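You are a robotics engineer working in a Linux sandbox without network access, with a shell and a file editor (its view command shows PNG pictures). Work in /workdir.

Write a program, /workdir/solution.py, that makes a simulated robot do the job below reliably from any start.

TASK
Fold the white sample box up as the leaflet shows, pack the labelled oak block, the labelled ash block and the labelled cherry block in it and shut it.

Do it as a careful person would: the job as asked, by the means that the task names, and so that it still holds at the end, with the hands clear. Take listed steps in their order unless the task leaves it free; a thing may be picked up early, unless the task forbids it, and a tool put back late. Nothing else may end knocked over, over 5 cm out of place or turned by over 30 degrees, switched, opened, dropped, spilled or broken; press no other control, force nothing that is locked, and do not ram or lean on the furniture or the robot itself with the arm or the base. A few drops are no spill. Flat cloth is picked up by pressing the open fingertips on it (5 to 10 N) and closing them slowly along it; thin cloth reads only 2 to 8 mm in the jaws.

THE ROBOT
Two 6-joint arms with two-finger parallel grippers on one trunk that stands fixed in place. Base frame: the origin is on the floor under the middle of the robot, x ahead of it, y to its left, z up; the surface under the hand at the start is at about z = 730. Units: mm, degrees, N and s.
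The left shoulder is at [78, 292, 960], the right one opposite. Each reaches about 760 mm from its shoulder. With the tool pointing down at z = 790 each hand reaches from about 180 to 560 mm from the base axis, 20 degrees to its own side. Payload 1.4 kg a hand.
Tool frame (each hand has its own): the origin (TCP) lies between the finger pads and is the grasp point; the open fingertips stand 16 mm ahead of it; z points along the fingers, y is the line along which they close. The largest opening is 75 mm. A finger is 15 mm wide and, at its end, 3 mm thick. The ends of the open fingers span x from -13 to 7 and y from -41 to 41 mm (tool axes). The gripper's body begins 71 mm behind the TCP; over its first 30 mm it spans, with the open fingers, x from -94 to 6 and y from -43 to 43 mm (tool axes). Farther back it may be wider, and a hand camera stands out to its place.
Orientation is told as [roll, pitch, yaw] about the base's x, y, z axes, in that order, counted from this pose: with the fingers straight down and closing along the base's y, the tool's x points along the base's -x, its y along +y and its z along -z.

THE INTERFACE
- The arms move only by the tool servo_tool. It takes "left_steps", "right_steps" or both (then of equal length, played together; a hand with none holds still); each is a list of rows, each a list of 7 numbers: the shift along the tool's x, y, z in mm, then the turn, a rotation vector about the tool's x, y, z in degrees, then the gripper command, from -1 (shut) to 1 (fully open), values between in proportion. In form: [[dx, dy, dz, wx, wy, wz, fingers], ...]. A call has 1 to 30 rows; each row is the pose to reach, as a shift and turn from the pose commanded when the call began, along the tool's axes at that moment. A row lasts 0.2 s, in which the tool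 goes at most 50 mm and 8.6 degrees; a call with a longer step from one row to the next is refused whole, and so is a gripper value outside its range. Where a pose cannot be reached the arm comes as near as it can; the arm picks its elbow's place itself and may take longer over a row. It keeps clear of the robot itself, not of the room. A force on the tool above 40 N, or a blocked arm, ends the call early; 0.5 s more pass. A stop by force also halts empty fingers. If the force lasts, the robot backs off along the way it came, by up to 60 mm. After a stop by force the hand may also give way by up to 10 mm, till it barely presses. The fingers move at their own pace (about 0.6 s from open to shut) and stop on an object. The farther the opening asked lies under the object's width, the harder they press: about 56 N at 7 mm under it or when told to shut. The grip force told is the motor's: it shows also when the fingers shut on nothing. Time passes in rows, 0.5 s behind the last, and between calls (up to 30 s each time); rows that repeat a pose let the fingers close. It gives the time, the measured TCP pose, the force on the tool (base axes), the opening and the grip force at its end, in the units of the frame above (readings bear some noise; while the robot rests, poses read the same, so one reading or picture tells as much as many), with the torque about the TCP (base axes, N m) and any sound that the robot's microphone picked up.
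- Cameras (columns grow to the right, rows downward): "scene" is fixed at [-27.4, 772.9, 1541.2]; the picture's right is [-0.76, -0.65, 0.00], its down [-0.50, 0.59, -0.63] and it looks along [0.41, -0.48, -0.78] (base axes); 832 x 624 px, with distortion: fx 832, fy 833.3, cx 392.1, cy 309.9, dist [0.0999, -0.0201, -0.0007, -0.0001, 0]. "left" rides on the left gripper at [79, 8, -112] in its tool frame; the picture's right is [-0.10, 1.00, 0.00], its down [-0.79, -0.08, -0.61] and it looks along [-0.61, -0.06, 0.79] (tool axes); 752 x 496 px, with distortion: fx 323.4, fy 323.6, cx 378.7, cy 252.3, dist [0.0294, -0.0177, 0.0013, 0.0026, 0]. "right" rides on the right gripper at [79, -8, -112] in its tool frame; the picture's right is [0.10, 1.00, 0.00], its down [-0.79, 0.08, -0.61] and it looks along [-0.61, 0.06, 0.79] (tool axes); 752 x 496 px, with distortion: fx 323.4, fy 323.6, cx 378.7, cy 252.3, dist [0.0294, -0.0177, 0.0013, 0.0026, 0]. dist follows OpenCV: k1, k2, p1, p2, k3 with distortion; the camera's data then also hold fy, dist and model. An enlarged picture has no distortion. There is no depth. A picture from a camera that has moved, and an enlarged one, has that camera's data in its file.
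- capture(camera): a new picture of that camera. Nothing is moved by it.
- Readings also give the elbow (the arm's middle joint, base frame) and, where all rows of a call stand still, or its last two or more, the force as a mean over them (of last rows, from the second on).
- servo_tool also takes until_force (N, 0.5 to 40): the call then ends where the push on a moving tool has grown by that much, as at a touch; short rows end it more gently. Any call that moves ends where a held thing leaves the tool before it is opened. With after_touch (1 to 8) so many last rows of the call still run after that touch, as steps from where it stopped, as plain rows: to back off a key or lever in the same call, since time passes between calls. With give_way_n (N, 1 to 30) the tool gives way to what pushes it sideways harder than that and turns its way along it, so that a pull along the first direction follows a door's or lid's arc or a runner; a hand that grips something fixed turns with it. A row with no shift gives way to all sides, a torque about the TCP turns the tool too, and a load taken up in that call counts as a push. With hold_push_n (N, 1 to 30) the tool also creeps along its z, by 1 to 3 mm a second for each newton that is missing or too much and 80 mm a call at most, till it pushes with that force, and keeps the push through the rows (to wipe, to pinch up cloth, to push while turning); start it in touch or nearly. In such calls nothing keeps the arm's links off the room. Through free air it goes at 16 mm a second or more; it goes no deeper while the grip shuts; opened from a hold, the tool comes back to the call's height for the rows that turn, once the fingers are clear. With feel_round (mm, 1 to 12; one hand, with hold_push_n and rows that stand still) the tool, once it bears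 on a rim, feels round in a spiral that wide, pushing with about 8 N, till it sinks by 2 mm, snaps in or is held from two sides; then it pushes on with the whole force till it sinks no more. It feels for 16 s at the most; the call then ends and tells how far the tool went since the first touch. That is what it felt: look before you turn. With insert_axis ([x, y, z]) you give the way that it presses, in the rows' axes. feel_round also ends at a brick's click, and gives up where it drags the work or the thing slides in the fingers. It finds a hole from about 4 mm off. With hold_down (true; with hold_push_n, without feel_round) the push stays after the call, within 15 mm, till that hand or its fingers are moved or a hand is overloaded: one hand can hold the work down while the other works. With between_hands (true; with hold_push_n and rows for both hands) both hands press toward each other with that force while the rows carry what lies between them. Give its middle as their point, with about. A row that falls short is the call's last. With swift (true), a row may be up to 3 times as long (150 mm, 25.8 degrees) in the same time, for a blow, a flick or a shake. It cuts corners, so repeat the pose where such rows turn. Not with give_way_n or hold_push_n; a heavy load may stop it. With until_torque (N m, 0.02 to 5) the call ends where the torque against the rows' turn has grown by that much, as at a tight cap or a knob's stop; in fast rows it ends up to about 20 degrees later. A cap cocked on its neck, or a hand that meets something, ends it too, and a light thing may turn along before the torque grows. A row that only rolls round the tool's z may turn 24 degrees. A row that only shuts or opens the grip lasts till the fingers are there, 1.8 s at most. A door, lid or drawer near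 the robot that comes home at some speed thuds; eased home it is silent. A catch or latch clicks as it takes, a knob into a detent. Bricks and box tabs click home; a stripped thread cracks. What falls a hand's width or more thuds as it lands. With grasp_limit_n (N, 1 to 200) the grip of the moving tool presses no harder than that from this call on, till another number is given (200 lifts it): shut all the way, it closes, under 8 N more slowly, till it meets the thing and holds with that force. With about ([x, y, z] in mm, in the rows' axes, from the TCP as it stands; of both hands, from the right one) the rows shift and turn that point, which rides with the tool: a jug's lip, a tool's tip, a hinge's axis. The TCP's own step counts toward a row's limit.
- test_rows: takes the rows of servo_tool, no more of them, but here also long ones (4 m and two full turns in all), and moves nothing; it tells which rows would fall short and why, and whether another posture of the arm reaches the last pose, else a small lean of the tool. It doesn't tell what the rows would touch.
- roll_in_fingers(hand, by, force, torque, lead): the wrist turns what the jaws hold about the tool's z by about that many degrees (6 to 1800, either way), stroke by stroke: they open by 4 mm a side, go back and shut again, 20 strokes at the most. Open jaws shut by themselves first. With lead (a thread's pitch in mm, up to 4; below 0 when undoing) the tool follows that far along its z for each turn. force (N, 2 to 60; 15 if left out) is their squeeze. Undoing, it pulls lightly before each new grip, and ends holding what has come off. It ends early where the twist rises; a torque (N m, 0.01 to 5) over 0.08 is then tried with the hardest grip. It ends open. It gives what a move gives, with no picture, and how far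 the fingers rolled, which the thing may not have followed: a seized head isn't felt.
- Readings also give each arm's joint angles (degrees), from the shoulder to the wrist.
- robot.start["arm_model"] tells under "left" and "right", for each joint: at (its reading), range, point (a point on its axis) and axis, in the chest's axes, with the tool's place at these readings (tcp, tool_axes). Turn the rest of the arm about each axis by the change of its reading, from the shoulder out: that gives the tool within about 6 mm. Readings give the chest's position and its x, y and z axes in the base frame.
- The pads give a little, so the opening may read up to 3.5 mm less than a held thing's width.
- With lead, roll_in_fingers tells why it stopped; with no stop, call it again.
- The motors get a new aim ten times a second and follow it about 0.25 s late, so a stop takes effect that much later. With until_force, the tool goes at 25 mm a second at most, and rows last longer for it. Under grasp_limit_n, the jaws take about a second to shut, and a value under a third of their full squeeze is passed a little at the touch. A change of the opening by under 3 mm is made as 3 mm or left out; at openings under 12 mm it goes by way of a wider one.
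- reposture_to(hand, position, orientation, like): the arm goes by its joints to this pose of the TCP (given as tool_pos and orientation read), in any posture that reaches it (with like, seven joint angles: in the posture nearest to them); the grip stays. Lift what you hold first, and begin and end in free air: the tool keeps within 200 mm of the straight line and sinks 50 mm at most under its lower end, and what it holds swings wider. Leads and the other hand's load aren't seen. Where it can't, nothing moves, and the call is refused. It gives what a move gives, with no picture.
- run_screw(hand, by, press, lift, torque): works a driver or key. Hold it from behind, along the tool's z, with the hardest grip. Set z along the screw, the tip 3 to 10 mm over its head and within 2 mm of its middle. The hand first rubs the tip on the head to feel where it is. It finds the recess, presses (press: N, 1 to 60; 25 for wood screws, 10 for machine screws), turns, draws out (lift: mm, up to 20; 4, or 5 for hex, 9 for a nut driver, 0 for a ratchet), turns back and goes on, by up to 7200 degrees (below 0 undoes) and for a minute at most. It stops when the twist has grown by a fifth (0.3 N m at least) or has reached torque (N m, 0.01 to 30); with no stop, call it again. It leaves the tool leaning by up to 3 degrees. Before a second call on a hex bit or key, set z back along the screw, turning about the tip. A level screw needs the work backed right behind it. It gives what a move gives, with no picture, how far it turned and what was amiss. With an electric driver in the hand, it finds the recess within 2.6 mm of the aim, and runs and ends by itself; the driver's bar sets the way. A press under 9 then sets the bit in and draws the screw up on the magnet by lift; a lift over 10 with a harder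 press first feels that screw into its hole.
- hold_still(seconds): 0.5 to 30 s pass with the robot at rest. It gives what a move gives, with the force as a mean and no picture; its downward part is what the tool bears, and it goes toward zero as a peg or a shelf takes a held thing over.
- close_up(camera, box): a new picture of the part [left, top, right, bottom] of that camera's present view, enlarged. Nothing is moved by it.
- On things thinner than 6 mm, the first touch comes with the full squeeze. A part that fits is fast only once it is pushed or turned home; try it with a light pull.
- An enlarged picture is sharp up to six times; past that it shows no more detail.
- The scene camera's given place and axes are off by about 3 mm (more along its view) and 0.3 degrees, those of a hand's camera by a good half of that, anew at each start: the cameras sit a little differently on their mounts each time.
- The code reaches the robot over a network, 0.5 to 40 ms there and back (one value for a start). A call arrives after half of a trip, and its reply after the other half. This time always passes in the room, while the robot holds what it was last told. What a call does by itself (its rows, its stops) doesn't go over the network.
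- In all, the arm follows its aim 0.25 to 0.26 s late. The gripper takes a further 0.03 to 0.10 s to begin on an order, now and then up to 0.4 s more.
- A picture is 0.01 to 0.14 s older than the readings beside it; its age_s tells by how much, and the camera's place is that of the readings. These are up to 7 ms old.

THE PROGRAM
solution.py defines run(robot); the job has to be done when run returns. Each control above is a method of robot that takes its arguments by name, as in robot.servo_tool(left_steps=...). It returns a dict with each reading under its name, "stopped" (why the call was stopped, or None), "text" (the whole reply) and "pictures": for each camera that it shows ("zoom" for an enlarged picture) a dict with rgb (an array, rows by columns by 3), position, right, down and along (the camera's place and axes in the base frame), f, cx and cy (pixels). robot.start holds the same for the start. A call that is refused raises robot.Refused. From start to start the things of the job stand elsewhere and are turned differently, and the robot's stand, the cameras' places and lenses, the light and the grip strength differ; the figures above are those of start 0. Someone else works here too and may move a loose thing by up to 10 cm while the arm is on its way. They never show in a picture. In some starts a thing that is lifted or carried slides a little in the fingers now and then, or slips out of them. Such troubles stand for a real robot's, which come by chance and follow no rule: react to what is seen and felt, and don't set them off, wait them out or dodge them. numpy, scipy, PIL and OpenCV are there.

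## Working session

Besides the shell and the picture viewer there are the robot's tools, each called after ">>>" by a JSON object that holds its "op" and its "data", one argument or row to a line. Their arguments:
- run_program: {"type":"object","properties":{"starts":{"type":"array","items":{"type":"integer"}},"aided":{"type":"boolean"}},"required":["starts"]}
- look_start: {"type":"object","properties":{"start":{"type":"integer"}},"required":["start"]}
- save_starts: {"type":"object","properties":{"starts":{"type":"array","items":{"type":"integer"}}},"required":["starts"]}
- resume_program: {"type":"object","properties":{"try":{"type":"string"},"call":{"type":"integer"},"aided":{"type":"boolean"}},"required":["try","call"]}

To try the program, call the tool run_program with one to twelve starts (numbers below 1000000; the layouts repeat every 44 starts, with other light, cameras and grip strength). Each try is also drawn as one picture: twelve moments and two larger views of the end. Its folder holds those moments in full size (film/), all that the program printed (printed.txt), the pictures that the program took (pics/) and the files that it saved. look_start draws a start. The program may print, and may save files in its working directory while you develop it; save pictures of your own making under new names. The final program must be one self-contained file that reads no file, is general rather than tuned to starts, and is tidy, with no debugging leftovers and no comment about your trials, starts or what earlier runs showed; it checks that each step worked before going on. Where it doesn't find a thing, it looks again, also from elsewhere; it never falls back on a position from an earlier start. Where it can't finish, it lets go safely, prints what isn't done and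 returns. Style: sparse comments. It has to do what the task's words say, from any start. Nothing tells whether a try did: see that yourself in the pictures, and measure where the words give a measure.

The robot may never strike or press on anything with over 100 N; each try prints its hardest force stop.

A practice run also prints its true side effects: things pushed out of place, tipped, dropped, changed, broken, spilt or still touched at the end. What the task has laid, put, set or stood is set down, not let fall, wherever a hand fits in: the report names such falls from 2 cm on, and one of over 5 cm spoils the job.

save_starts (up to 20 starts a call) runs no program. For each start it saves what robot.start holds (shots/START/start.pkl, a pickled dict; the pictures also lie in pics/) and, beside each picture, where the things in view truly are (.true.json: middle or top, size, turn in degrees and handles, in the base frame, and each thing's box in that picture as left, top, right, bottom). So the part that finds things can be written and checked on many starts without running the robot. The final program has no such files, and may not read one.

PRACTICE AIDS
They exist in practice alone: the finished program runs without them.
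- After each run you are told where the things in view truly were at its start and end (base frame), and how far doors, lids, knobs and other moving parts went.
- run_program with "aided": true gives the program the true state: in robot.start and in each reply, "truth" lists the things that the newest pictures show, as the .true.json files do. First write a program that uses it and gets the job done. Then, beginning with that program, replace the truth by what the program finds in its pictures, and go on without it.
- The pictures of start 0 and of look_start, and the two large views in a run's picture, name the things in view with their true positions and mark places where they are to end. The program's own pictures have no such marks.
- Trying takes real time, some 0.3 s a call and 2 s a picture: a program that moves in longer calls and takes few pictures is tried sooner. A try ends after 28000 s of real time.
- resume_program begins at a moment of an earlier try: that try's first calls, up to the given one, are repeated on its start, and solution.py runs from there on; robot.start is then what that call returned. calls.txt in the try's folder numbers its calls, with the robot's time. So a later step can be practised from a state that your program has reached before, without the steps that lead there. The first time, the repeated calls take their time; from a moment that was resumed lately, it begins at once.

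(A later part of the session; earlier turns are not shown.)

>>> {"op": "run_program", "data": {
  "starts": [36,37,38,39,42,43,49,58,60,61,70,85],
  "aided": true
}}

```text
start 36: the program ran to its end; ended at 1738 s after 1016 calls; force stops 0; side effects: none; picture: runs/092_start36/film.png
truly, at the start (base frame, mm): white sample box middle [493.0, 214.0, 731.0], turned 5.0 degrees; labelled oak block middle [510.0, -85.0, 751.0], turned -150.0 degrees; white sample box inside top [493.0, 215.0, 733.0], turned 5.0 degrees; labelled ash block middle [550.0, -154.0, 751.0], turned -150.0 degrees; labelled cherry block middle [590.0, -223.0, 751.0], turned -150.0 degrees; white sample box left front ear middle [382.0, 92.0, 731.0], turned to -0.0 degrees (shut 90.0, open 0.0); white sample box left side middle [372.0, 204.0, 731.0], turned to 0.0 degrees (shut 90.0, open 0.0); white sample box front wall middle [502.0, 103.0, 731.0], turned to -0.0 degrees (shut 90.0, open 0.0); white sample box wall top middle [504.0, 76.0, 731.0], turned to -0.0 degrees (shut 90.0, open 0.0); white sample box left back ear middle [364.0, 314.0, 731.0], turned to 0.0 degrees (shut 90.0, open 0.0); white sample box inner wall middle [506.0, 49.0, 731.0], turned to 0.0 degrees (shut 90.0, open 0.0); white sample box back wall middle [484.0, 324.0, 731.0], turned to -0.0 degrees (shut 90.0, open 0.0); white sample box left lid wing middle [365.0, 424.0, 731.0], turned to 0.0 degrees (shut 90.0, open 0.0); white sample box right front ear middle [622.0, 111.0, 731.0], turned to -0.0 degrees (shut 90.0, open 0.0); white sample box right side middle [613.0, 223.0, 731.0], turned to 0.0 degrees (shut 90.0, open 0.0); white sample box lid middle [476.0, 429.0,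 731.0], turned to 0.0 degrees (shut 90.0, open 0.0)
truly, at the end (base frame, mm): white sample box middle [387.0, 109.0, 731.0], turned -5.0 degrees; white sample box left back ear middle [324.0, 196.0, 756.0], turned to 92.6 degrees (shut 90.0, open 0.0); white sample box back wall middle [394.0, 195.0, 756.0], turned to 90.6 degrees (shut 90.0, open 0.0); white sample box lid middle [387.0, 113.0, 776.0], turned to 92.1 degrees (shut 90.0, open 0.0); white sample box left lid wing middle [294.0, 119.0, 757.0], turned to 87.8 degrees (shut 90.0, open 0.0); white sample box left side middle [290.0, 117.0, 756.0], turned to 89.6 degrees (shut 90.0, open 0.0); white sample box right lid wing middle [479.0, 103.0, 757.0], turned to 87.8 degrees (shut 90.0, open 0.0); white sample box right side middle [483.0, 100.0, 756.0], turned to 89.7 degrees (shut 90.0, open 0.0); order board middle [550.0, -154.0, 736.0], turned -150.0 degrees; white sample box wall top middle [379.0, 25.0, 780.0], turned to 89.1 degrees (shut 90.0, open 0.0); white sample box lid flap middle [380.0, 37.0, 753.0], turned to 102.6 degrees (shut 90.0, open 0.0)
truly, parts that move: white sample box left front ear turns from 90 (shut) to 0 (open) degrees: -0 at the start, -10.5 to 131.4 on the way, 89.6 at the end; white sample box left side turns from 90 (shut) to 0 (open) degrees: 0 at the start, 0 to 141.1 on the way, 89.6 at the end; white sample box front wall turns from 90 (shut) to 0 (open) degrees: -0 at the start, -4.6 to 91.6 on the way, 89.4 at the end; white sample box wall top turns from 90 (shut) to 0 (open) degrees: -0 at the start, -0.5 to 92.2 on the way, 89.1 at the end; white sample box left back ear turns from 90 (shut) to 0 (open) degrees: 0 at the start, -10.7 to 164.9 on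 the way, 92.6 at the end; white sample box inner wall turns from 90 (shut) to 0 (open) degrees: 0 at the start, 0 to 110.1 on the way, 90.1 at the end; white sample box back wall turns from 90 (shut) to 0 (open) degrees: -0 at the start, -1.2 to 90.7 on the way, 90.6 at the end; white sample box left lid wing turns from 90 (shut) to 0 (open) degrees: 0 at the start, 0 to 107.7 on the way, 87.8 at the end
The box is folded, packed and shut.

start 37: the program ran to its end; ended at 1925 s after 1116 calls; force stops 0; side effects: none; picture: runs/092_start37/film.png
truly, at the start (base frame, mm): white sample box middle [410.0, 167.0, 731.0], turned 21.0 degrees; labelled oak block middle [251.0, -125.0, 751.0], turned -85.0 degrees; white sample box inside top [409.0, 169.0, 733.0], turned 21.0 degrees; labelled ash block middle [330.0, -118.0, 751.0], turned -85.0 degrees; labelled cherry block middle [410.0, -110.0, 751.0], turned -85.0 degrees; order board middle [330.0, -118.0, 736.0], turned -85.0 degrees; white sample box left side middle [297.0, 124.0, 731.0], turned to 0.0 degrees (shut 90.0, open 0.0); white sample box left back ear middle [258.0, 226.0, 731.0], turned to 0.0 degrees (shut 90.0, open 0.0); white sample box back wall middle [370.0, 270.0, 731.0], turned to -0.0 degrees (shut 90.0, open 0.0); white sample box left front ear middle [338.0, 19.0, 731.0], turned to -0.0 degrees (shut 90.0, open 0.0); white sample box left lid wing middle [228.0, 332.0, 731.0], turned to 0.0 degrees (shut 90.0, open 0.0); white sample box front wall middle [450.0, 64.0, 731.0], turned to -0.0 degrees (shut 90.0, open 0.0); white sample box inner wall middle [469.0, 13.0, 731.0], turned to 0.0 degrees (shut 90.0, open 0.0); white sample box lid middle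 [332.0, 369.0, 731.0], turned to 0.0 degrees (shut 90.0, open 0.0); white sample box wall top middle [460.0, 38.0, 731.0], turned to -0.0 degrees (shut 90.0, open 0.0); white sample box right side middle [523.0, 210.0, 731.0], turned to 0.0 degrees (shut 90.0, open 0.0)
truly, at the end (base frame, mm): white sample box middle [413.0, 73.0, 731.0], turned -12.0 degrees; white sample box left back ear middle [361.0, 168.0, 756.0], turned to 92.0 degrees (shut 90.0, open 0.0); white sample box back wall middle [430.0, 158.0, 756.0], turned to 90.5 degrees (shut 90.0, open 0.0); order board middle [330.0, -122.0, 736.0], turned -86.0 degrees; white sample box left lid wing middle [322.0, 95.0, 757.0], turned to 87.8 degrees (shut 90.0, open 0.0); white sample box left side middle [318.0, 93.0, 756.0], turned to 89.6 degrees (shut 90.0, open 0.0); white sample box lid middle [413.0, 78.0, 776.0], turned to 92.2 degrees (shut 90.0, open 0.0); white sample box wall top middle [395.0, -9.0, 780.0], turned to 83.2 degrees (shut 90.0, open 0.0); box leaflet middle [711.0, 301.0, 863.0], turned -85.0 degrees
truly, parts that move: white sample box left side turns from 90 (shut) to 0 (open) degrees: 0 at the start, 0 to 140.9 on the way, 89.6 at the end; white sample box left back ear turns from 90 (shut) to 0 (open) degrees: 0 at the start, -10.3 to 164.7 on the way, 92 at the end; white sample box back wall turns from 90 (shut) to 0 (open) degrees: -0 at the start, -1.5 to 90.6 on the way, 90.5 at the end; white sample box left front ear turns from 90 (shut) to 0 (open) degrees: -0 at the start, -10 to 130.8 on the way, 89.6 at the end; white sample box left lid wing turns from 90 (shut) to 0 (open) degrees: 0 at the start, 0 to 107.9 on the way, 87.8 at the end; white sample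 box front wall turns from 90 (shut) to 0 (open) degrees: -0 at the start, -4.6 to 91.6 on the way, 89.4 at the end; white sample box inner wall turns from 90 (shut) to 0 (open) degrees: 0 at the start, 0 to 122.4 on the way, 95.9 at the end; white sample box lid turns from 90 (shut) to 0 (open) degrees: 0 at the start, -0.6 to 92.2 on the way, 92.2 at the end
The box is folded, packed and shut.

start 38: the program ran to its end; ended at 1816 s after 1060 calls; force stops 0; side effects: none; picture: runs/092_start38/film.png
truly, at the start (base frame, mm): white sample box middle [425.0, 49.0, 731.0], turned -2.0 degrees; labelled oak block middle [425.0, -282.0, 751.0], turned -98.0 degrees; white sample box inside top [425.0, 51.0, 733.0], turned -2.0 degrees; labelled ash block middle [504.0, -294.0, 751.0], turned -98.0 degrees; labelled cherry block middle [583.0, -305.0, 751.0], turned -98.0 degrees; white sample box left side middle [304.0, 54.0, 731.0], turned to 0.0 degrees (shut 90.0, open 0.0); white sample box left front ear middle [300.0, -58.0, 731.0], turned to -0.0 degrees (shut 90.0, open 0.0); white sample box left back ear middle [309.0, 164.0, 731.0], turned to 0.0 degrees (shut 90.0, open 0.0); white sample box front wall middle [420.0, -61.0, 731.0], turned to -0.0 degrees (shut 90.0, open 0.0); white sample box wall top middle [419.0, -89.0, 731.0], turned to -0.0 degrees (shut 90.0, open 0.0); white sample box inner wall middle [418.0, -116.0, 731.0], turned to 0.0 degrees (shut 90.0, open 0.0); white sample box back wall middle [429.0, 160.0, 731.0], turned to -0.0 degrees (shut 90.0, open 0.0); white sample box left lid wing middle [323.0, 273.0, 731.0], turned to 0.0 degrees (shut 90.0, open 0.0); white sample box right side middle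 [545.0, 45.0, 731.0], turned to 0.0 degrees (shut 90.0, open 0.0); white sample box right front ear middle [541.0, -68.0, 731.0], turned to -0.0 degrees (shut 90.0, open 0.0); white sample box lid middle [433.0, 266.0, 731.0], turned to 0.0 degrees (shut 90.0, open 0.0)
truly, at the end (base frame, mm): white sample box middle [426.0, 36.0, 731.0], turned -14.0 degrees; order board middle [504.0, -294.0, 736.0], turned -98.0 degrees; white sample box left back ear middle [378.0, 133.0, 756.0], turned to 91.6 degrees (shut 90.0, open 0.0); white sample box back wall middle [446.0, 120.0, 756.0], turned to 90.5 degrees (shut 90.0, open 0.0); white sample box left lid wing middle [336.0, 61.0, 757.0], turned to 87.8 degrees (shut 90.0, open 0.0); white sample box wall top middle [406.0, -45.0, 780.0], turned to 82.6 degrees (shut 90.0, open 0.0); white sample box left side middle [332.0, 59.0, 756.0], turned to 89.6 degrees (shut 90.0, open 0.0); white sample box lid middle [427.0, 41.0, 776.0], turned to 92.2 degrees (shut 90.0, open 0.0); white sample box front wall middle [405.0, -48.0, 756.0], turned to 89.4 degrees (shut 90.0, open 0.0); white sample box inner wall middle [407.0, -41.0, 757.0], turned to 96.5 degrees (shut 90.0, open 0.0)
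truly, parts that move: white sample box left side turns from 90 (shut) to 0 (open) degrees: 0 at the start, 0 to 140.4 on the way, 89.6 at the end; white sample box left front ear turns from 90 (shut) to 0 (open) degrees: -0 at the start, -9 to 131.8 on the way, 89.6 at the end; white sample box left back ear turns from 90 (shut) to 0 (open) degrees: 0 at the start, -9.2 to 164 on the way, 91.6 at the end; white sample box front wall turns from 90 (shut) to 0 (open) degrees: -0 at the start, -1.5 to 91.8 on the way, 89.4 at the end; white sample box wall top turns from 90 (shut) to 0 (open) degrees: -0 at the start, -0.7 to 96.4 on the way, 82.6 at the end; white sample box inner wall turns from 90 (shut) to 0 (open) degrees: 0 at the start, 0 to 103 on the way, 96.5 at the end; white sample box back wall turns from 90 (shut) to 0 (open) degrees: -0 at the start, -2.6 to 90.6 on the way, 90.5 at the end; white sample box left lid wing turns from 90 (shut) to 0 (open) degrees: 0 at the start, 0 to 106.5 on the way, 87.8 at the end
The box is folded, packed and shut.

start 39: the program ran to its end; ended at 2295 s after 1318 calls; force stops 0; side effects: none; picture: runs/092_start39/film.png
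truly, at the start (base frame, mm): white sample box middle [476.0, 171.0, 731.0], turned -16.0 degrees; labelled oak block middle [532.0, -310.0, 751.0], turned 0.0 degrees; white sample box inside top [477.0, 173.0, 733.0], turned -16.0 degrees; labelled ash block middle [532.0, -230.0, 751.0], turned 0.0 degrees; labelled cherry block middle [531.0, -150.0, 751.0], turned 0.0 degrees; white sample box left front ear middle [330.0, 96.0, 731.0], turned to -0.0 degrees (shut 90.0, open 0.0); white sample box left side middle [360.0, 204.0, 731.0], turned to 0.0 degrees (shut 90.0, open 0.0); white sample box front wall middle [446.0, 64.0, 731.0], turned to -0.0 degrees (shut 90.0, open 0.0); white sample box wall top middle [438.0, 38.0, 731.0], turned to -0.0 degrees (shut 90.0, open 0.0); white sample box inner wall middle [431.0, 12.0, 731.0], turned to -0.0 degrees (shut 90.0, open 0.0); white sample box left back ear middle [391.0, 310.0, 731.0], turned to 0.0 degrees (shut 90.0, open 0.0); white sample box right front ear middle [561.0, 30.0, 731.0], turned to -0.0 degrees (shut 90.0, open 0.0); white sample box back wall middle [507.0, 277.0, 731.0], turned to -0.0 degrees (shut 90.0, open 0.0); white sample box right side middle [592.0, 138.0, 731.0], turned to 0.0 degrees (shut 90.0, open 0.0); white sample box left lid wing middle [430.0, 412.0, 731.0], turned to 0.0 degrees (shut 90.0, open 0.0); white sample box right back ear middle [622.0, 244.0, 731.0], turned to 0.0 degrees (shut 90.0, open 0.0)
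truly, at the end (base frame, mm): white sample box middle [432.0, 39.0, 731.0], turned -13.0 degrees; white sample box left back ear middle [382.0, 135.0, 756.0], turned to 92.5 degrees (shut 90.0, open 0.0); order board middle [532.0, -230.0, 736.0], turned 0.0 degrees; white sample box back wall middle [451.0, 124.0, 756.0], turned to 90.5 degrees (shut 90.0, open 0.0); white sample box left lid wing middle [342.0, 62.0, 757.0], turned to 87.8 degrees (shut 90.0, open 0.0); white sample box wall top middle [414.0, -42.0, 780.0], turned to 87.0 degrees (shut 90.0, open 0.0); white sample box left side middle [338.0, 60.0, 756.0], turned to 89.6 degrees (shut 90.0, open 0.0); white sample box right back ear middle [518.0, 105.0, 756.0], turned to 90.2 degrees (shut 90.0, open 0.0); white sample box lid middle [433.0, 44.0, 776.0], turned to 92.2 degrees (shut 90.0, open 0.0); white sample box front wall middle [413.0, -45.0, 756.0], turned to 89.4 degrees (shut 90.0, open 0.0); white sample box inner wall middle [415.0, -39.0, 756.0], turned to 92.2 degrees (shut 90.0, open 0.0)
truly, parts that move: white sample box left front ear turns from 90 (shut) to 0 (open) degrees: -0 at the start, -7.9 to 131.6 on the way, 89.6 at the end; white sample box left side turns from 90 (shut) to 0 (open) degrees: 0 at the start, 0 to 139.9 on the way, 89.6 at the end; white sample box front wall turns from 90 (shut) to 0 (open) degrees: -0 at the start, -2.2 to 91.7 on the way, 89.4 at the end; white sample box wall top turns from 90 (shut) to 0 (open) degrees: -0 at the start, -0.8 to 90 on the way, 87 at the end; white sample box inner wall turns from 90 (shut) to 0 (open) degrees: -0 at the start, -0 to 112.1 on the way, 92.2 at the end; white sample box left back ear turns from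 90 (shut) to 0 (open) degrees: 0 at the start, -8.2 to 163.8 on the way, 92.5 at the end; white sample box right front ear turns from 90 (shut) to 0 (open) degrees: -0 at the start, -14.1 to 132.4 on the way, 89.6 at the end; white sample box back wall turns from 90 (shut) to 0 (open) degrees: -0 at the start, -1.9 to 90.6 on the way, 90.5 at the end
The box is folded, packed and shut.

start 42: the program ran to its end; ended at 1836 s after 1088 calls; force stops 1, the hardest at 40 N; side effects: none; picture: runs/092_start42/film.png
truly, at the start (base frame, mm): white sample box middle [391.0, 199.0, 731.0], turned -4.0 degrees; labelled oak block middle [413.0, -248.0, 751.0], turned -21.0 degrees; white sample box inside top [391.0, 201.0, 733.0], turned -4.0 degrees; labelled ash block middle [442.0, -174.0, 751.0], turned -21.0 degrees; labelled cherry block middle [471.0, -99.0, 751.0], turned -21.0 degrees; white sample box left front ear middle [263.0, 95.0, 731.0], turned to -0.0 degrees (shut 90.0, open 0.0); white sample box left side middle [270.0, 207.0, 731.0], turned to 0.0 degrees (shut 90.0, open 0.0); white sample box front wall middle [384.0, 89.0, 731.0], turned to -0.0 degrees (shut 90.0, open 0.0); white sample box wall top middle [382.0, 62.0, 731.0], turned to -0.0 degrees (shut 90.0, open 0.0); white sample box inner wall middle [380.0, 35.0, 731.0], turned to -0.0 degrees (shut 90.0, open 0.0); order board middle [442.0, -174.0, 736.0], turned -21.0 degrees; white sample box left back ear middle [278.0, 317.0, 731.0], turned to 0.0 degrees (shut 90.0, open 0.0); white sample box back wall middle [398.0, 310.0, 731.0], turned to -0.0 degrees (shut 90.0, open 0.0); white sample box right front ear middle [504.0, 79.0, 731.0],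 turned to -0.0 degrees (shut 90.0, open 0.0); white sample box right side middle [511.0, 192.0, 731.0], turned to 0.0 degrees (shut 90.0, open 0.0); white sample box right back ear middle [518.0, 302.0, 731.0], turned to 0.0 degrees (shut 90.0, open 0.0)
truly, at the end (base frame, mm): white sample box middle [390.0, 94.0, 731.0], turned -3.0 degrees; white sample box left back ear middle [324.0, 180.0, 756.0], turned to 92.3 degrees (shut 90.0, open 0.0); white sample box back wall middle [394.0, 181.0, 756.0], turned to 90.5 degrees (shut 90.0, open 0.0); order board middle [442.0, -174.0, 736.0], turned -21.0 degrees; white sample box lid middle [390.0, 99.0, 776.0], turned to 92.2 degrees (shut 90.0, open 0.0); white sample box left lid wing middle [297.0, 102.0, 757.0], turned to 87.8 degrees (shut 90.0, open 0.0); white sample box left side middle [293.0, 99.0, 756.0], turned to 89.6 degrees (shut 90.0, open 0.0); white sample box right lid wing middle [483.0, 92.0, 757.0], turned to 87.8 degrees (shut 90.0, open 0.0); white sample box right side middle [486.0, 90.0, 756.0], turned to 89.5 degrees (shut 90.0, open 0.0)
truly, parts that move: white sample box left front ear turns from 90 (shut) to 0 (open) degrees: -0 at the start, -6.5 to 131.2 on the way, 89.6 at the end; white sample box left side turns from 90 (shut) to 0 (open) degrees: 0 at the start, 0 to 138.9 on the way, 89.6 at the end; white sample box front wall turns from 90 (shut) to 0 (open) degrees: -0 at the start, -3.1 to 91.6 on the way, 89.4 at the end; white sample box wall top turns from 90 (shut) to 0 (open) degrees: -0 at the start, -0.6 to 97 on the way, 90.5 at the end; white sample box inner wall turns from 90 (shut) to 0 (open) degrees: -0 at the start, -0 to 111 on the way, 88.7 at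 the end; white sample box left back ear turns from 90 (shut) to 0 (open) degrees: 0 at the start, -6.7 to 163.8 on the way, 92.3 at the end; white sample box back wall turns from 90 (shut) to 0 (open) degrees: -0 at the start, -1.5 to 90.6 on the way, 90.5 at the end; white sample box right front ear turns from 90 (shut) to 0 (open) degrees: -0 at the start, -16.5 to 128.7 on the way, 89.6 at the end
The box is folded, packed and shut.

start 43: the program ran to its end; ended at 1993 s after 1149 calls; force stops 1, the hardest at 40 N; side effects: none; picture: runs/092_start43/film.png
truly, at the start (base frame, mm): white sample box middle [385.0, 279.0, 731.0], turned 19.0 degrees; labelled oak block middle [301.0, -61.0, 751.0], turned -129.0 degrees; white sample box inside top [385.0, 280.0, 733.0], turned 19.0 degrees; labelled ash block middle [363.0, -111.0, 751.0], turned -129.0 degrees; labelled cherry block middle [425.0, -161.0, 751.0], turned -129.0 degrees; order board middle [363.0, -111.0, 736.0], turned -129.0 degrees; white sample box left front ear middle [308.0, 133.0, 731.0], turned to -0.0 degrees (shut 90.0, open 0.0); white sample box left side middle [271.0, 239.0, 731.0], turned to 0.0 degrees (shut 90.0, open 0.0); white sample box front wall middle [421.0, 174.0, 731.0], turned to -0.0 degrees (shut 90.0, open 0.0); white sample box wall top middle [430.0, 148.0, 731.0], turned to -0.0 degrees (shut 90.0, open 0.0); white sample box inner wall middle [439.0, 122.0, 731.0], turned to 0.0 degrees (shut 90.0, open 0.0); white sample box left back ear middle [235.0, 344.0, 731.0], turned to 0.0 degrees (shut 90.0, open 0.0); white sample box back wall middle [349.0, 383.0, 731.0], turned to -0.0 degrees (shut 90.0, open 0.0); white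 sample box right front ear middle [536.0, 211.0, 731.0], turned to -0.0 degrees (shut 90.0, open 0.0); white sample box right side middle [499.0, 318.0, 731.0], turned to 0.0 degrees (shut 90.0, open 0.0); white sample box left lid wing middle [209.0, 450.0, 731.0], turned to 0.0 degrees (shut 90.0, open 0.0)
truly, at the end (base frame, mm): white sample box middle [346.0, 142.0, 731.0], turned -3.0 degrees; white sample box inside top [346.0, 143.0, 733.0], turned -3.0 degrees; white sample box back wall middle [351.0, 228.0, 756.0], turned to 90.6 degrees (shut 90.0, open 0.0); white sample box left back ear middle [281.0, 227.0, 756.0], turned to 93.6 degrees (shut 90.0, open 0.0); white sample box lid middle [347.0, 146.0, 776.0], turned to 92.1 degrees (shut 90.0, open 0.0); white sample box left lid wing middle [254.0, 149.0, 757.0], turned to 87.8 degrees (shut 90.0, open 0.0); white sample box left side middle [250.0, 147.0, 756.0], turned to 89.6 degrees (shut 90.0, open 0.0); white sample box right lid wing middle [439.0, 139.0, 757.0], turned to 87.8 degrees (shut 90.0, open 0.0); white sample box right side middle [443.0, 136.0, 756.0], turned to 89.8 degrees (shut 90.0, open 0.0); order board middle [362.0, -112.0, 736.0], turned -128.0 degrees; white sample box wall top middle [342.0, 58.0, 779.0], turned to 90.8 degrees (shut 90.0, open 0.0); white sample box lid flap middle [342.0, 70.0, 753.0], turned to 102.5 degrees (shut 90.0, open 0.0); white sample box inner wall middle [342.0, 62.0, 756.0], turned to 88.3 degrees (shut 90.0, open 0.0); white sample box front wall middle [341.0, 55.0, 756.0], turned to 89.4 degrees (shut 90.0, open 0.0); box leaflet middle [720.0, 395.0, 863.0], turned -96.0 degrees
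truly, parts that move: white sample box left front ear turns from 90 (shut) to 0 (open) degrees: -0 at the start, -9.8 to 130.8 on the way, 89.6 at the end; white sample box left side turns from 90 (shut) to 0 (open) degrees: 0 at the start, 0 to 140.8 on the way, 89.6 at the end; white sample box front wall turns from 90 (shut) to 0 (open) degrees: -0 at the start, -0.4 to 91.7 on the way, 89.4 at the end; white sample box wall top turns from 90 (shut) to 0 (open) degrees: -0 at the start, -1.3 to 97.3 on the way, 90.8 at the end; white sample box inner wall turns from 90 (shut) to 0 (open) degrees: 0 at the start, 0 to 109.9 on the way, 88.3 at the end; white sample box left back ear turns from 90 (shut) to 0 (open) degrees: 0 at the start, -10.1 to 164.2 on the way, 93.6 at the end; white sample box back wall turns from 90 (shut) to 0 (open) degrees: -0 at the start, -1.6 to 90.7 on the way, 90.6 at the end; white sample box right front ear turns from 90 (shut) to 0 (open) degrees: -0 at the start, -18 to 126.8 on the way, 89.6 at the end
The box is folded, packed and shut.

start 49: the program ran to its end; ended at 1721 s after 1058 calls; force stops 0; side effects: none; picture: runs/092_start49/film.png
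truly, at the start (base frame, mm): white sample box middle [422.0, 60.0, 731.0], turned 0.0 degrees; labelled oak block middle [519.0, -283.0, 751.0], turned -100.0 degrees; white sample box inside top [422.0, 61.0, 733.0], turned 0.0 degrees; labelled ash block middle [597.0, -298.0, 751.0], turned -100.0 degrees; labelled cherry block middle [676.0, -312.0, 751.0], turned -100.0 degrees; white sample box left side middle [301.0, 59.0, 731.0], turned to 0.0 degrees (shut 90.0, open 0.0); white sample box left front ear middle [302.0, -54.0, 731.0], turned to -0.0 degrees (shut 90.0, open 0.0); white sample box left back ear middle [300.0, 169.0, 731.0], turned to 0.0 degrees (shut 90.0, open 0.0); white sample box inner wall middle [423.0, -105.0, 731.0], turned to -0.0 degrees (shut 90.0, open 0.0); white sample box wall top middle [423.0, -79.0, 731.0], turned to -0.0 degrees (shut 90.0, open 0.0); white sample box front wall middle [423.0, -51.0, 731.0], turned to -0.0 degrees (shut 90.0, open 0.0); white sample box back wall middle [421.0, 170.0, 731.0], turned to -0.0 degrees (shut 90.0, open 0.0); order board middle [597.0, -298.0, 736.0], turned -100.0 degrees; white sample box left lid wing middle [309.0, 278.0, 731.0], turned to 0.0 degrees (shut 90.0, open 0.0); white sample box right front ear middle [543.0, -52.0, 731.0], turned to -0.0 degrees (shut 90.0, open 0.0); white sample box right side middle [542.0, 61.0, 731.0], turned to 0.0 degrees (shut 90.0, open 0.0)
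truly, at the end (base frame, mm): white sample box middle [395.0, 28.0, 731.0], turned -12.0 degrees; white sample box left back ear middle [344.0, 123.0, 756.0], turned to 92.7 degrees (shut 90.0, open 0.0); white sample box back wall middle [413.0, 112.0, 756.0], turned to 90.5 degrees (shut 90.0, open 0.0); order board middle [597.0, -298.0, 736.0], turned -100.0 degrees; white sample box wall top middle [377.0, -53.0, 780.0], turned to 81.0 degrees (shut 90.0, open 0.0); white sample box front wall middle [376.0, -57.0, 756.0], turned to 89.5 degrees (shut 90.0, open 0.0); white sample box left lid wing middle [305.0, 50.0, 757.0], turned to 87.8 degrees (shut 90.0, open 0.0); white sample box inner wall middle [377.0, -50.0, 757.0], turned to 98.0 degrees (shut 90.0, open 0.0); white sample box left side middle [300.0, 49.0, 756.0], turned to 89.6 degrees (shut 90.0, open 0.0); white sample box lid middle [396.0, 33.0, 776.0], turned to 92.2 degrees (shut 90.0, open 0.0)
truly, parts that move: white sample box left side turns from 90 (shut) to 0 (open) degrees: 0 at the start, 0 to 139.9 on the way, 89.6 at the end; white sample box left front ear turns from 90 (shut) to 0 (open) degrees: -0 at the start, -7.9 to 131.4 on the way, 89.6 at the end; white sample box left back ear turns from 90 (shut) to 0 (open) degrees: 0 at the start, -8.1 to 164.5 on the way, 92.7 at the end; white sample box inner wall turns from 90 (shut) to 0 (open) degrees: -0 at the start, -0 to 122.2 on the way, 98 at the end; white sample box wall top turns from 90 (shut) to 0 (open) degrees: -0 at the start, -1 to 85.4 on the way, 81 at the end; white sample box front wall turns from 90 (shut) to 0 (open) degrees: -0 at the start, -2.5 to 91.6 on the way, 89.5 at the end; white sample box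 back wall turns from 90 (shut) to 0 (open) degrees: -0 at the start, -1.4 to 90.6 on the way, 90.5 at the end; white sample box left lid wing turns from 90 (shut) to 0 (open) degrees: 0 at the start, 0 to 108.3 on the way, 87.8 at the end
The box is folded, packed and shut.

start 58: the program ran to its end; ended at 2106 s after 1203 calls; force stops 1, the hardest at 40 N; side effects: none; picture: runs/092_start58/film.png
truly, at the start (base frame, mm): white sample box middle [465.0, 184.0, 731.0], turned -15.0 degrees; labelled oak block middle [567.0, -89.0, 751.0], turned 105.0 degrees; white sample box inside top [465.0, 185.0, 733.0], turned -15.0 degrees; labelled ash block middle [490.0, -110.0, 751.0], turned 105.0 degrees; labelled cherry block middle [413.0, -131.0, 751.0], turned 105.0 degrees; white sample box left front ear middle [319.0, 107.0, 731.0], turned to -0.0 degrees (shut 90.0, open 0.0); white sample box left side middle [348.0, 215.0, 731.0], turned to 0.0 degrees (shut 90.0, open 0.0); white sample box front wall middle [436.0, 77.0, 731.0], turned to -0.0 degrees (shut 90.0, open 0.0); white sample box wall top middle [429.0, 50.0, 731.0], turned to -0.0 degrees (shut 90.0, open 0.0); white sample box inner wall middle [422.0, 24.0, 731.0], turned to 0.0 degrees (shut 90.0, open 0.0); order board middle [490.0, -110.0, 736.0], turned 105.0 degrees; white sample box left back ear middle [377.0, 322.0, 731.0], turned to 0.0 degrees (shut 90.0, open 0.0); white sample box right front ear middle [552.0, 44.0, 731.0], turned to -0.0 degrees (shut 90.0, open 0.0); white sample box back wall middle [494.0, 291.0, 731.0], turned to -0.0 degrees (shut 90.0, open 0.0); white sample box right side middle [581.0, 152.0, 731.0], turned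 to 0.0 degrees (shut 90.0, open 0.0); white sample box right back ear middle [610.0, 259.0, 731.0], turned to 0.0 degrees (shut 90.0, open 0.0)
truly, at the end (base frame, mm): white sample box middle [395.0, 107.0, 731.0], turned -7.0 degrees; white sample box left back ear middle [335.0, 197.0, 756.0], turned to 91.9 degrees (shut 90.0, open 0.0); white sample box back wall middle [405.0, 192.0, 756.0], turned to 90.5 degrees (shut 90.0, open 0.0); white sample box lid middle [395.0, 111.0, 776.0], turned to 92.2 degrees (shut 90.0, open 0.0); white sample box left lid wing middle [303.0, 120.0, 757.0], turned to 87.8 degrees (shut 90.0, open 0.0); white sample box left side middle [299.0, 118.0, 756.0], turned to 89.7 degrees (shut 90.0, open 0.0); white sample box right lid wing middle [487.0, 98.0, 757.0], turned to 87.8 degrees (shut 90.0, open 0.0); order board middle [490.0, -111.0, 736.0], turned 105.0 degrees; white sample box right side middle [490.0, 95.0, 756.0], turned to 89.7 degrees (shut 90.0, open 0.0); white sample box wall top middle [385.0, 24.0, 780.0], turned to 89.0 degrees (shut 90.0, open 0.0); white sample box lid flap middle [386.0, 36.0, 753.0], turned to 102.6 degrees (shut 90.0, open 0.0)
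truly, parts that move: white sample box left front ear turns from 90 (shut) to 0 (open) degrees: -0 at the start, -9 to 131.6 on the way, 89.6 at the end; white sample box left side turns from 90 (shut) to 0 (open) degrees: 0 at the start, 0 to 140.4 on the way, 89.7 at the end; white sample box front wall turns from 90 (shut) to 0 (open) degrees: -0 at the start, -2.8 to 91.7 on the way, 89.4 at the end; white sample box wall top turns from 90 (shut) to 0 (open) degrees: -0 at the start, -1.3 to 95.3 on the way, 89 at the end; white sample box inner wall turns from 90 (shut) to 0 (open) degrees: 0 at the start, 0 to 109.7 on the way, 90.1 at the end; white sample box left back ear turns from 90 (shut) to 0 (open) degrees: 0 at the start, -9.3 to 163.7 on the way, 91.9 at the end; white sample box right front ear turns from 90 (shut) to 0 (open) degrees: -0 at the start, -14.4 to 127.7 on the way, 89.6 at the end; white sample box back wall turns from 90 (shut) to 0 (open) degrees: -0 at the start, -1 to 90.6 on the way, 90.5 at the end
The box is folded, packed and shut.

start 60: the program ran to its end; ended at 1907 s after 1133 calls; force stops 0; side effects: none; picture: runs/092_start60/film.png
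truly, at the start (base frame, mm): white sample box middle [502.0, 134.0, 731.0], turned 4.0 degrees; labelled oak block middle [493.0, -286.0, 751.0], turned -83.0 degrees; white sample box inside top [502.0, 135.0, 733.0], turned 4.0 degrees; labelled ash block middle [572.0, -276.0, 751.0], turned -83.0 degrees; labelled cherry block middle [652.0, -266.0, 751.0], turned -83.0 degrees; white sample box left front ear middle [390.0, 13.0, 731.0], turned to -0.0 degrees (shut 90.0, open 0.0); white sample box left side middle [381.0, 125.0, 731.0], turned to 0.0 degrees (shut 90.0, open 0.0); order board middle [572.0, -276.0, 736.0], turned -83.0 degrees; white sample box left back ear middle [374.0, 235.0, 731.0], turned to 0.0 degrees (shut 90.0, open 0.0); white sample box front wall middle [510.0, 23.0, 731.0], turned to -0.0 degrees (shut 90.0, open 0.0); white sample box wall top middle [512.0, -4.0, 731.0], turned to -0.0 degrees (shut 90.0, open 0.0); white sample box inner wall middle [514.0, -31.0, 731.0], turned to -0.0 degrees (shut 90.0, open 0.0); white sample box back wall middle [494.0, 244.0, 731.0], turned to -0.0 degrees (shut 90.0, open 0.0); white sample box left lid wing middle [376.0, 344.0, 731.0], turned to 0.0 degrees (shut 90.0, open 0.0); white sample box right front ear middle [630.0, 30.0, 731.0], turned to -0.0 degrees (shut 90.0, open 0.0); white sample box right side middle [622.0, 142.0, 731.0], turned to 0.0 degrees (shut 90.0, open 0.0)
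truly, at the end (base frame, mm): white sample box middle [420.0, 52.0, 731.0], turned -19.0 degrees; white sample box left back ear middle [380.0, 152.0, 756.0], turned to 93.0 degrees (shut 90.0, open 0.0); white sample box back wall middle [447.0, 134.0, 756.0], turned to 90.5 degrees (shut 90.0, open 0.0); order board middle [572.0, -276.0, 736.0], turned -83.0 degrees; white sample box left lid wing middle [333.0, 84.0, 757.0], turned to 87.8 degrees (shut 90.0, open 0.0); white sample box left side middle [328.0, 83.0, 756.0], turned to 89.6 degrees (shut 90.0, open 0.0); white sample box lid middle [421.0, 57.0, 776.0], turned to 92.2 degrees (shut 90.0, open 0.0); white sample box wall top middle [393.0, -27.0, 780.0], turned to 80.3 degrees (shut 90.0, open 0.0)
truly, parts that move: white sample box left front ear turns from 90 (shut) to 0 (open) degrees: -0 at the start, -8.2 to 131 on the way, 89.6 at the end; white sample box left side turns from 90 (shut) to 0 (open) degrees: 0 at the start, 0 to 140 on the way, 89.6 at the end; white sample box left back ear turns from 90 (shut) to 0 (open) degrees: 0 at the start, -8.5 to 164.7 on the way, 93 at the end; white sample box front wall turns from 90 (shut) to 0 (open) degrees: -0 at the start, -0.6 to 91.6 on the way, 89.5 at the end; white sample box wall top turns from 90 (shut) to 0 (open) degrees: -0 at the start, -1.2 to 84.6 on the way, 80.3 at the end; white sample box inner wall turns from 90 (shut) to 0 (open) degrees: -0 at the start, -0 to 120.3 on the way, 98.7 at the end; white sample box back wall turns from 90 (shut) to 0 (open) degrees: -0 at the start, -1.8 to 90.6 on the way, 90.5 at the end; white sample box left lid wing turns from 90 (shut) to 0 (open) degrees: 0 at the start, 0 to 108.4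 on the way, 87.8 at the end
The box is folded, packed and shut.

start 61: the program ran to its end; ended at 3105 s after 1979 calls; force stops 0; side effects: none; picture: runs/092_start61/film.png
truly, at the start (base frame, mm): white sample box middle [469.0, 211.0, 731.0], turned 22.0 degrees; labelled oak block middle [742.0, -149.0, 751.0], turned 66.0 degrees; white sample box inside top [468.0, 213.0, 733.0], turned 22.0 degrees; labelled ash block middle [669.0, -116.0, 751.0], turned 66.0 degrees; labelled cherry block middle [596.0, -84.0, 751.0], turned 66.0 degrees; white sample box left back ear middle [316.0, 268.0, 731.0], turned to 0.0 degrees (shut 90.0, open 0.0); white sample box left side middle [357.0, 166.0, 731.0], turned to 0.0 degrees (shut 90.0, open 0.0); white sample box back wall middle [427.0, 314.0, 731.0], turned to -0.0 degrees (shut 90.0, open 0.0); white sample box left lid wing middle [284.0, 373.0, 731.0], turned to 0.0 degrees (shut 90.0, open 0.0); white sample box left front ear middle [399.0, 61.0, 731.0], turned to -0.0 degrees (shut 90.0, open 0.0); white sample box lid middle [387.0, 411.0, 731.0], turned to -0.0 degrees (shut 90.0, open 0.0); white sample box front wall middle [510.0, 108.0, 731.0], turned to -0.0 degrees (shut 90.0, open 0.0); white sample box wall top middle [521.0, 83.0, 731.0], turned to -0.0 degrees (shut 90.0, open 0.0); white sample box right back ear middle [539.0, 359.0, 731.0], turned to 0.0 degrees (shut 90.0, open 0.0); white sample box right side middle [580.0, 257.0, 731.0], turned to 0.0 degrees (shut 90.0, open 0.0); white sample box inner wall middle [531.0, 58.0, 731.0], turned to -0.0 degrees (shut 90.0, open 0.0)
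truly, at the end (base frame, mm): white sample box middle [444.0, 54.0, 731.0], turned -17.0 degrees; labelled oak block middle [688.0, -132.0, 763.0], turned 61.0 degrees; white sample box inside top [444.0, 56.0, 733.0], turned -17.0 degrees; labelled ash block middle [401.0, 80.0, 742.0], turned 73.0 degrees; labelled cherry block middle [497.0, 47.0, 742.0], turned 72.0 degrees; white sample box left lid wing middle [411.0, 294.0, 748.0], turned to 60.5 degrees (shut 90.0, open 0.0); white sample box lid flap middle [529.0, 335.0, 751.0], turned to 101.7 degrees (shut 90.0, open 0.0); white sample box left back ear middle [401.0, 153.0, 756.0], turned to 92.7 degrees (shut 90.0, open 0.0); white sample box lid middle [507.0, 261.0, 731.0], turned to -0.0 degrees (shut 90.0, open 0.0); white sample box back wall middle [476.0, 160.0, 731.0], turned to 0.0 degrees (shut 90.0, open 0.0); white sample box left side middle [351.0, 83.0, 756.0], turned to 89.4 degrees (shut 90.0, open 0.0); white sample box right lid wing middle [605.0, 235.0, 748.0], turned to 60.2 degrees (shut 90.0, open 0.0); white sample box right back ear middle [535.0, 114.0, 756.0], turned to 89.1 degrees (shut 90.0, open 0.0); white sample box wall top middle [419.0, -26.0, 779.0], turned to 92.2 degrees (shut 90.0, open 0.0)
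truly, parts that move: white sample box left back ear turns from 90 (shut) to 0 (open) degrees: 0 at the start, -8.6 to 164.5 on the way, 92.7 at the end; white sample box left side turns from 90 (shut) to 0 (open) degrees: 0 at the start, 0 to 140.1 on the way, 89.4 at the end; white sample box back wall turns from 90 (shut) to 0 (open) degrees: -0 at the start, -1.5 to 0.3 on the way, 0 at the end; white sample box left lid wing turns from 90 (shut) to 0 (open) degrees: 0 at the start, 0 to 108.7 on the way, 60.5 at the end; white sample box left front ear turns from 90 (shut) to 0 (open) degrees: -0 at the start, -8.4 to 131.6 on the way, 89.6 at the end; white sample box lid turns from 90 (shut) to 0 (open) degrees: -0 at the start, -0.1 to 1.4 on the way, -0 at the end; white sample box front wall turns from 90 (shut) to 0 (open) degrees: -0 at the start, -2 to 92.2 on the way, 89.4 at the end; white sample box wall top turns from 90 (shut) to 0 (open) degrees: -0 at the start, -0.2 to 97.3 on the way, 92.2 at the end
Not done: packing the blocks, shutting the lid (2 of the blocks are in the box).

start 70: the program ran to its end; ended at 1940 s after 1134 calls; force stops 1, the hardest at 40 N; side effects: none; picture: runs/092_start70/film.png
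truly, at the start (base frame, mm): white sample box middle [493.0, 233.0, 731.0], turned -5.0 degrees; labelled oak block middle [675.0, -79.0, 751.0], turned 159.0 degrees; white sample box inside top [493.0, 235.0, 733.0], turned -5.0 degrees; labelled ash block middle [647.0, -154.0, 751.0], turned 159.0 degrees; labelled cherry block middle [619.0, -228.0, 751.0], turned 159.0 degrees; white sample box left side middle [372.0, 244.0, 731.0], turned to 0.0 degrees (shut 90.0, open 0.0); white sample box left front ear middle [362.0, 133.0, 731.0], turned to -0.0 degrees (shut 90.0, open 0.0); white sample box left back ear middle [383.0, 354.0, 731.0], turned to 0.0 degrees (shut 90.0, open 0.0); white sample box front wall middle [482.0, 123.0, 731.0], turned to -0.0 degrees (shut 90.0, open 0.0); white sample box wall top middle [479.0, 95.0, 731.0], turned to -0.0 degrees (shut 90.0, open 0.0); white sample box back wall middle [503.0, 343.0, 731.0], turned to -0.0 degrees (shut 90.0, open 0.0); white sample box inner wall middle [477.0, 69.0, 731.0], turned to -0.0 degrees (shut 90.0, open 0.0); white sample box left lid wing middle [403.0, 462.0, 731.0], turned to 0.0 degrees (shut 90.0, open 0.0); white sample box right side middle [613.0, 222.0, 731.0], turned to 0.0 degrees (shut 90.0, open 0.0); white sample box right front ear middle [602.0, 110.0, 731.0], turned to -0.0 degrees (shut 90.0, open 0.0); white sample box lid middle [513.0, 448.0, 731.0], turned to 0.0 degrees (shut 90.0, open 0.0)
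truly, at the end (base frame, mm): white sample box inside top [382.0, 57.0, 733.0], turned -10.0 degrees; white sample box left back ear middle [327.0, 147.0, 756.0], turned to 95.8 degrees (shut 90.0, open 0.0); white sample box back wall middle [397.0, 140.0, 756.0], turned to 90.5 degrees (shut 90.0, open 0.0); white sample box right back ear middle [465.0, 125.0, 755.0], turned to 90.0 degrees (shut 90.0, open 0.0); white sample box lid middle [383.0, 60.0, 776.0], turned to 92.2 degrees (shut 90.0, open 0.0); white sample box left lid wing middle [291.0, 74.0, 757.0], turned to 87.8 degrees (shut 90.0, open 0.0); white sample box left side middle [287.0, 72.0, 756.0], turned to 89.8 degrees (shut 90.0, open 0.0); white sample box wall top middle [367.0, -27.0, 780.0], turned to 90.2 degrees (shut 90.0, open 0.0); white sample box front wall middle [366.0, -30.0, 756.0], turned to 89.4 degrees (shut 90.0, open 0.0)
truly, parts that move: white sample box left side turns from 90 (shut) to 0 (open) degrees: 0 at the start, 0 to 140 on the way, 89.8 at the end; white sample box left front ear turns from 90 (shut) to 0 (open) degrees: -0 at the start, -8.1 to 131.5 on the way, 89.6 at the end; white sample box left back ear turns from 90 (shut) to 0 (open) degrees: 0 at the start, -8.4 to 164.6 on the way, 95.8 at the end; white sample box front wall turns from 90 (shut) to 0 (open) degrees: -0 at the start, -0.9 to 92.3 on the way, 89.4 at the end; white sample box wall top turns from 90 (shut) to 0 (open) degrees: -0 at the start, -1.4 to 97.3 on the way, 90.2 at the end; white sample box back wall turns from 90 (shut) to 0 (open) degrees: -0 at the start, -1.6 to 90.6 on the way, 90.5 at the end; white sample box inner wall turns from 90 (shut) to 0 (open) degrees: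 -0 at the start, -0 to 110.3 on the way, 88.9 at the end; white sample box left lid wing turns from 90 (shut) to 0 (open) degrees: 0 at the start, 0 to 108 on the way, 87.8 at the end
The box is folded, packed and shut.

start 85: the program ran to its end; ended at 2003 s after 1236 calls; force stops 0; side effects: none; picture: runs/092_start85/film.png
truly, at the start (base frame, mm): white sample box middle [458.0, 119.0, 731.0], turned 7.0 degrees; labelled oak block middle [520.0, -187.0, 751.0], turned -61.0 degrees; white sample box inside top [458.0, 121.0, 733.0], turned 7.0 degrees; labelled ash block middle [590.0, -148.0, 751.0], turned -61.0 degrees; labelled cherry block middle [660.0, -110.0, 751.0], turned -61.0 degrees; white sample box left back ear middle [324.0, 213.0, 731.0], turned to 0.0 degrees (shut 90.0, open 0.0); white sample box back wall middle [443.0, 229.0, 731.0], turned to -0.0 degrees (shut 90.0, open 0.0); white sample box left side middle [338.0, 103.0, 731.0], turned to 0.0 degrees (shut 90.0, open 0.0); white sample box left lid wing middle [320.0, 322.0, 731.0], turned to 0.0 degrees (shut 90.0, open 0.0); white sample box lid middle [430.0, 333.0, 731.0], turned to 0.0 degrees (shut 90.0, open 0.0); white sample box right back ear middle [563.0, 244.0, 731.0], turned to 0.0 degrees (shut 90.0, open 0.0); white sample box left front ear middle [353.0, -8.0, 731.0], turned to -0.0 degrees (shut 90.0, open 0.0); white sample box right side middle [577.0, 135.0, 731.0], turned to 0.0 degrees (shut 90.0, open 0.0); white sample box front wall middle [472.0, 9.0, 731.0], turned to -0.0 degrees (shut 90.0, open 0.0); white sample box right lid wing middle [539.0, 351.0, 731.0], turned to 0.0 degrees (shut 90.0, open 0.0); white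 sample box wall top middle [476.0, -18.0, 731.0], turned to -0.0 degrees (shut 90.0, open 0.0)
truly, at the end (base frame, mm): white sample box middle [411.0, 71.0, 731.0], turned -13.0 degrees; white sample box left back ear middle [361.0, 166.0, 756.0], turned to 92.7 degrees (shut 90.0, open 0.0); white sample box back wall middle [430.0, 155.0, 756.0], turned to 90.5 degrees (shut 90.0, open 0.0); white sample box left lid wing middle [321.0, 94.0, 757.0], turned to 87.8 degrees (shut 90.0, open 0.0); white sample box left side middle [317.0, 92.0, 756.0], turned to 89.6 degrees (shut 90.0, open 0.0); white sample box lid middle [412.0, 75.0, 776.0], turned to 92.2 degrees (shut 90.0, open 0.0); white sample box wall top middle [393.0, -11.0, 780.0], turned to 89.2 degrees (shut 90.0, open 0.0)
truly, parts that move: white sample box left back ear turns from 90 (shut) to 0 (open) degrees: 0 at the start, -10.3 to 164.2 on the way, 92.7 at the end; white sample box back wall turns from 90 (shut) to 0 (open) degrees: -0 at the start, -1.1 to 90.6 on the way, 90.5 at the end; white sample box left side turns from 90 (shut) to 0 (open) degrees: 0 at the start, 0 to 140.9 on the way, 89.6 at the end; white sample box left lid wing turns from 90 (shut) to 0 (open) degrees: 0 at the start, 0 to 106.9 on the way, 87.8 at the end; white sample box lid turns from 90 (shut) to 0 (open) degrees: 0 at the start, -0.7 to 92.2 on the way, 92.2 at the end; white sample box right back ear turns from 90 (shut) to 0 (open) degrees: 0 at the start, -13.6 to 155.1 on the way, 90.4 at the end; white sample box left front ear turns from 90 (shut) to 0 (open) degrees: -0 at the start, -10 to 131.1 on the way, 89.6 at the end; white sample box right side turns from 90 (shut) to 0 (open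) degrees: 0 at the start, 0 to 142.4 on the way, 89.5 at the end
The box is folded, packed and shut.
```

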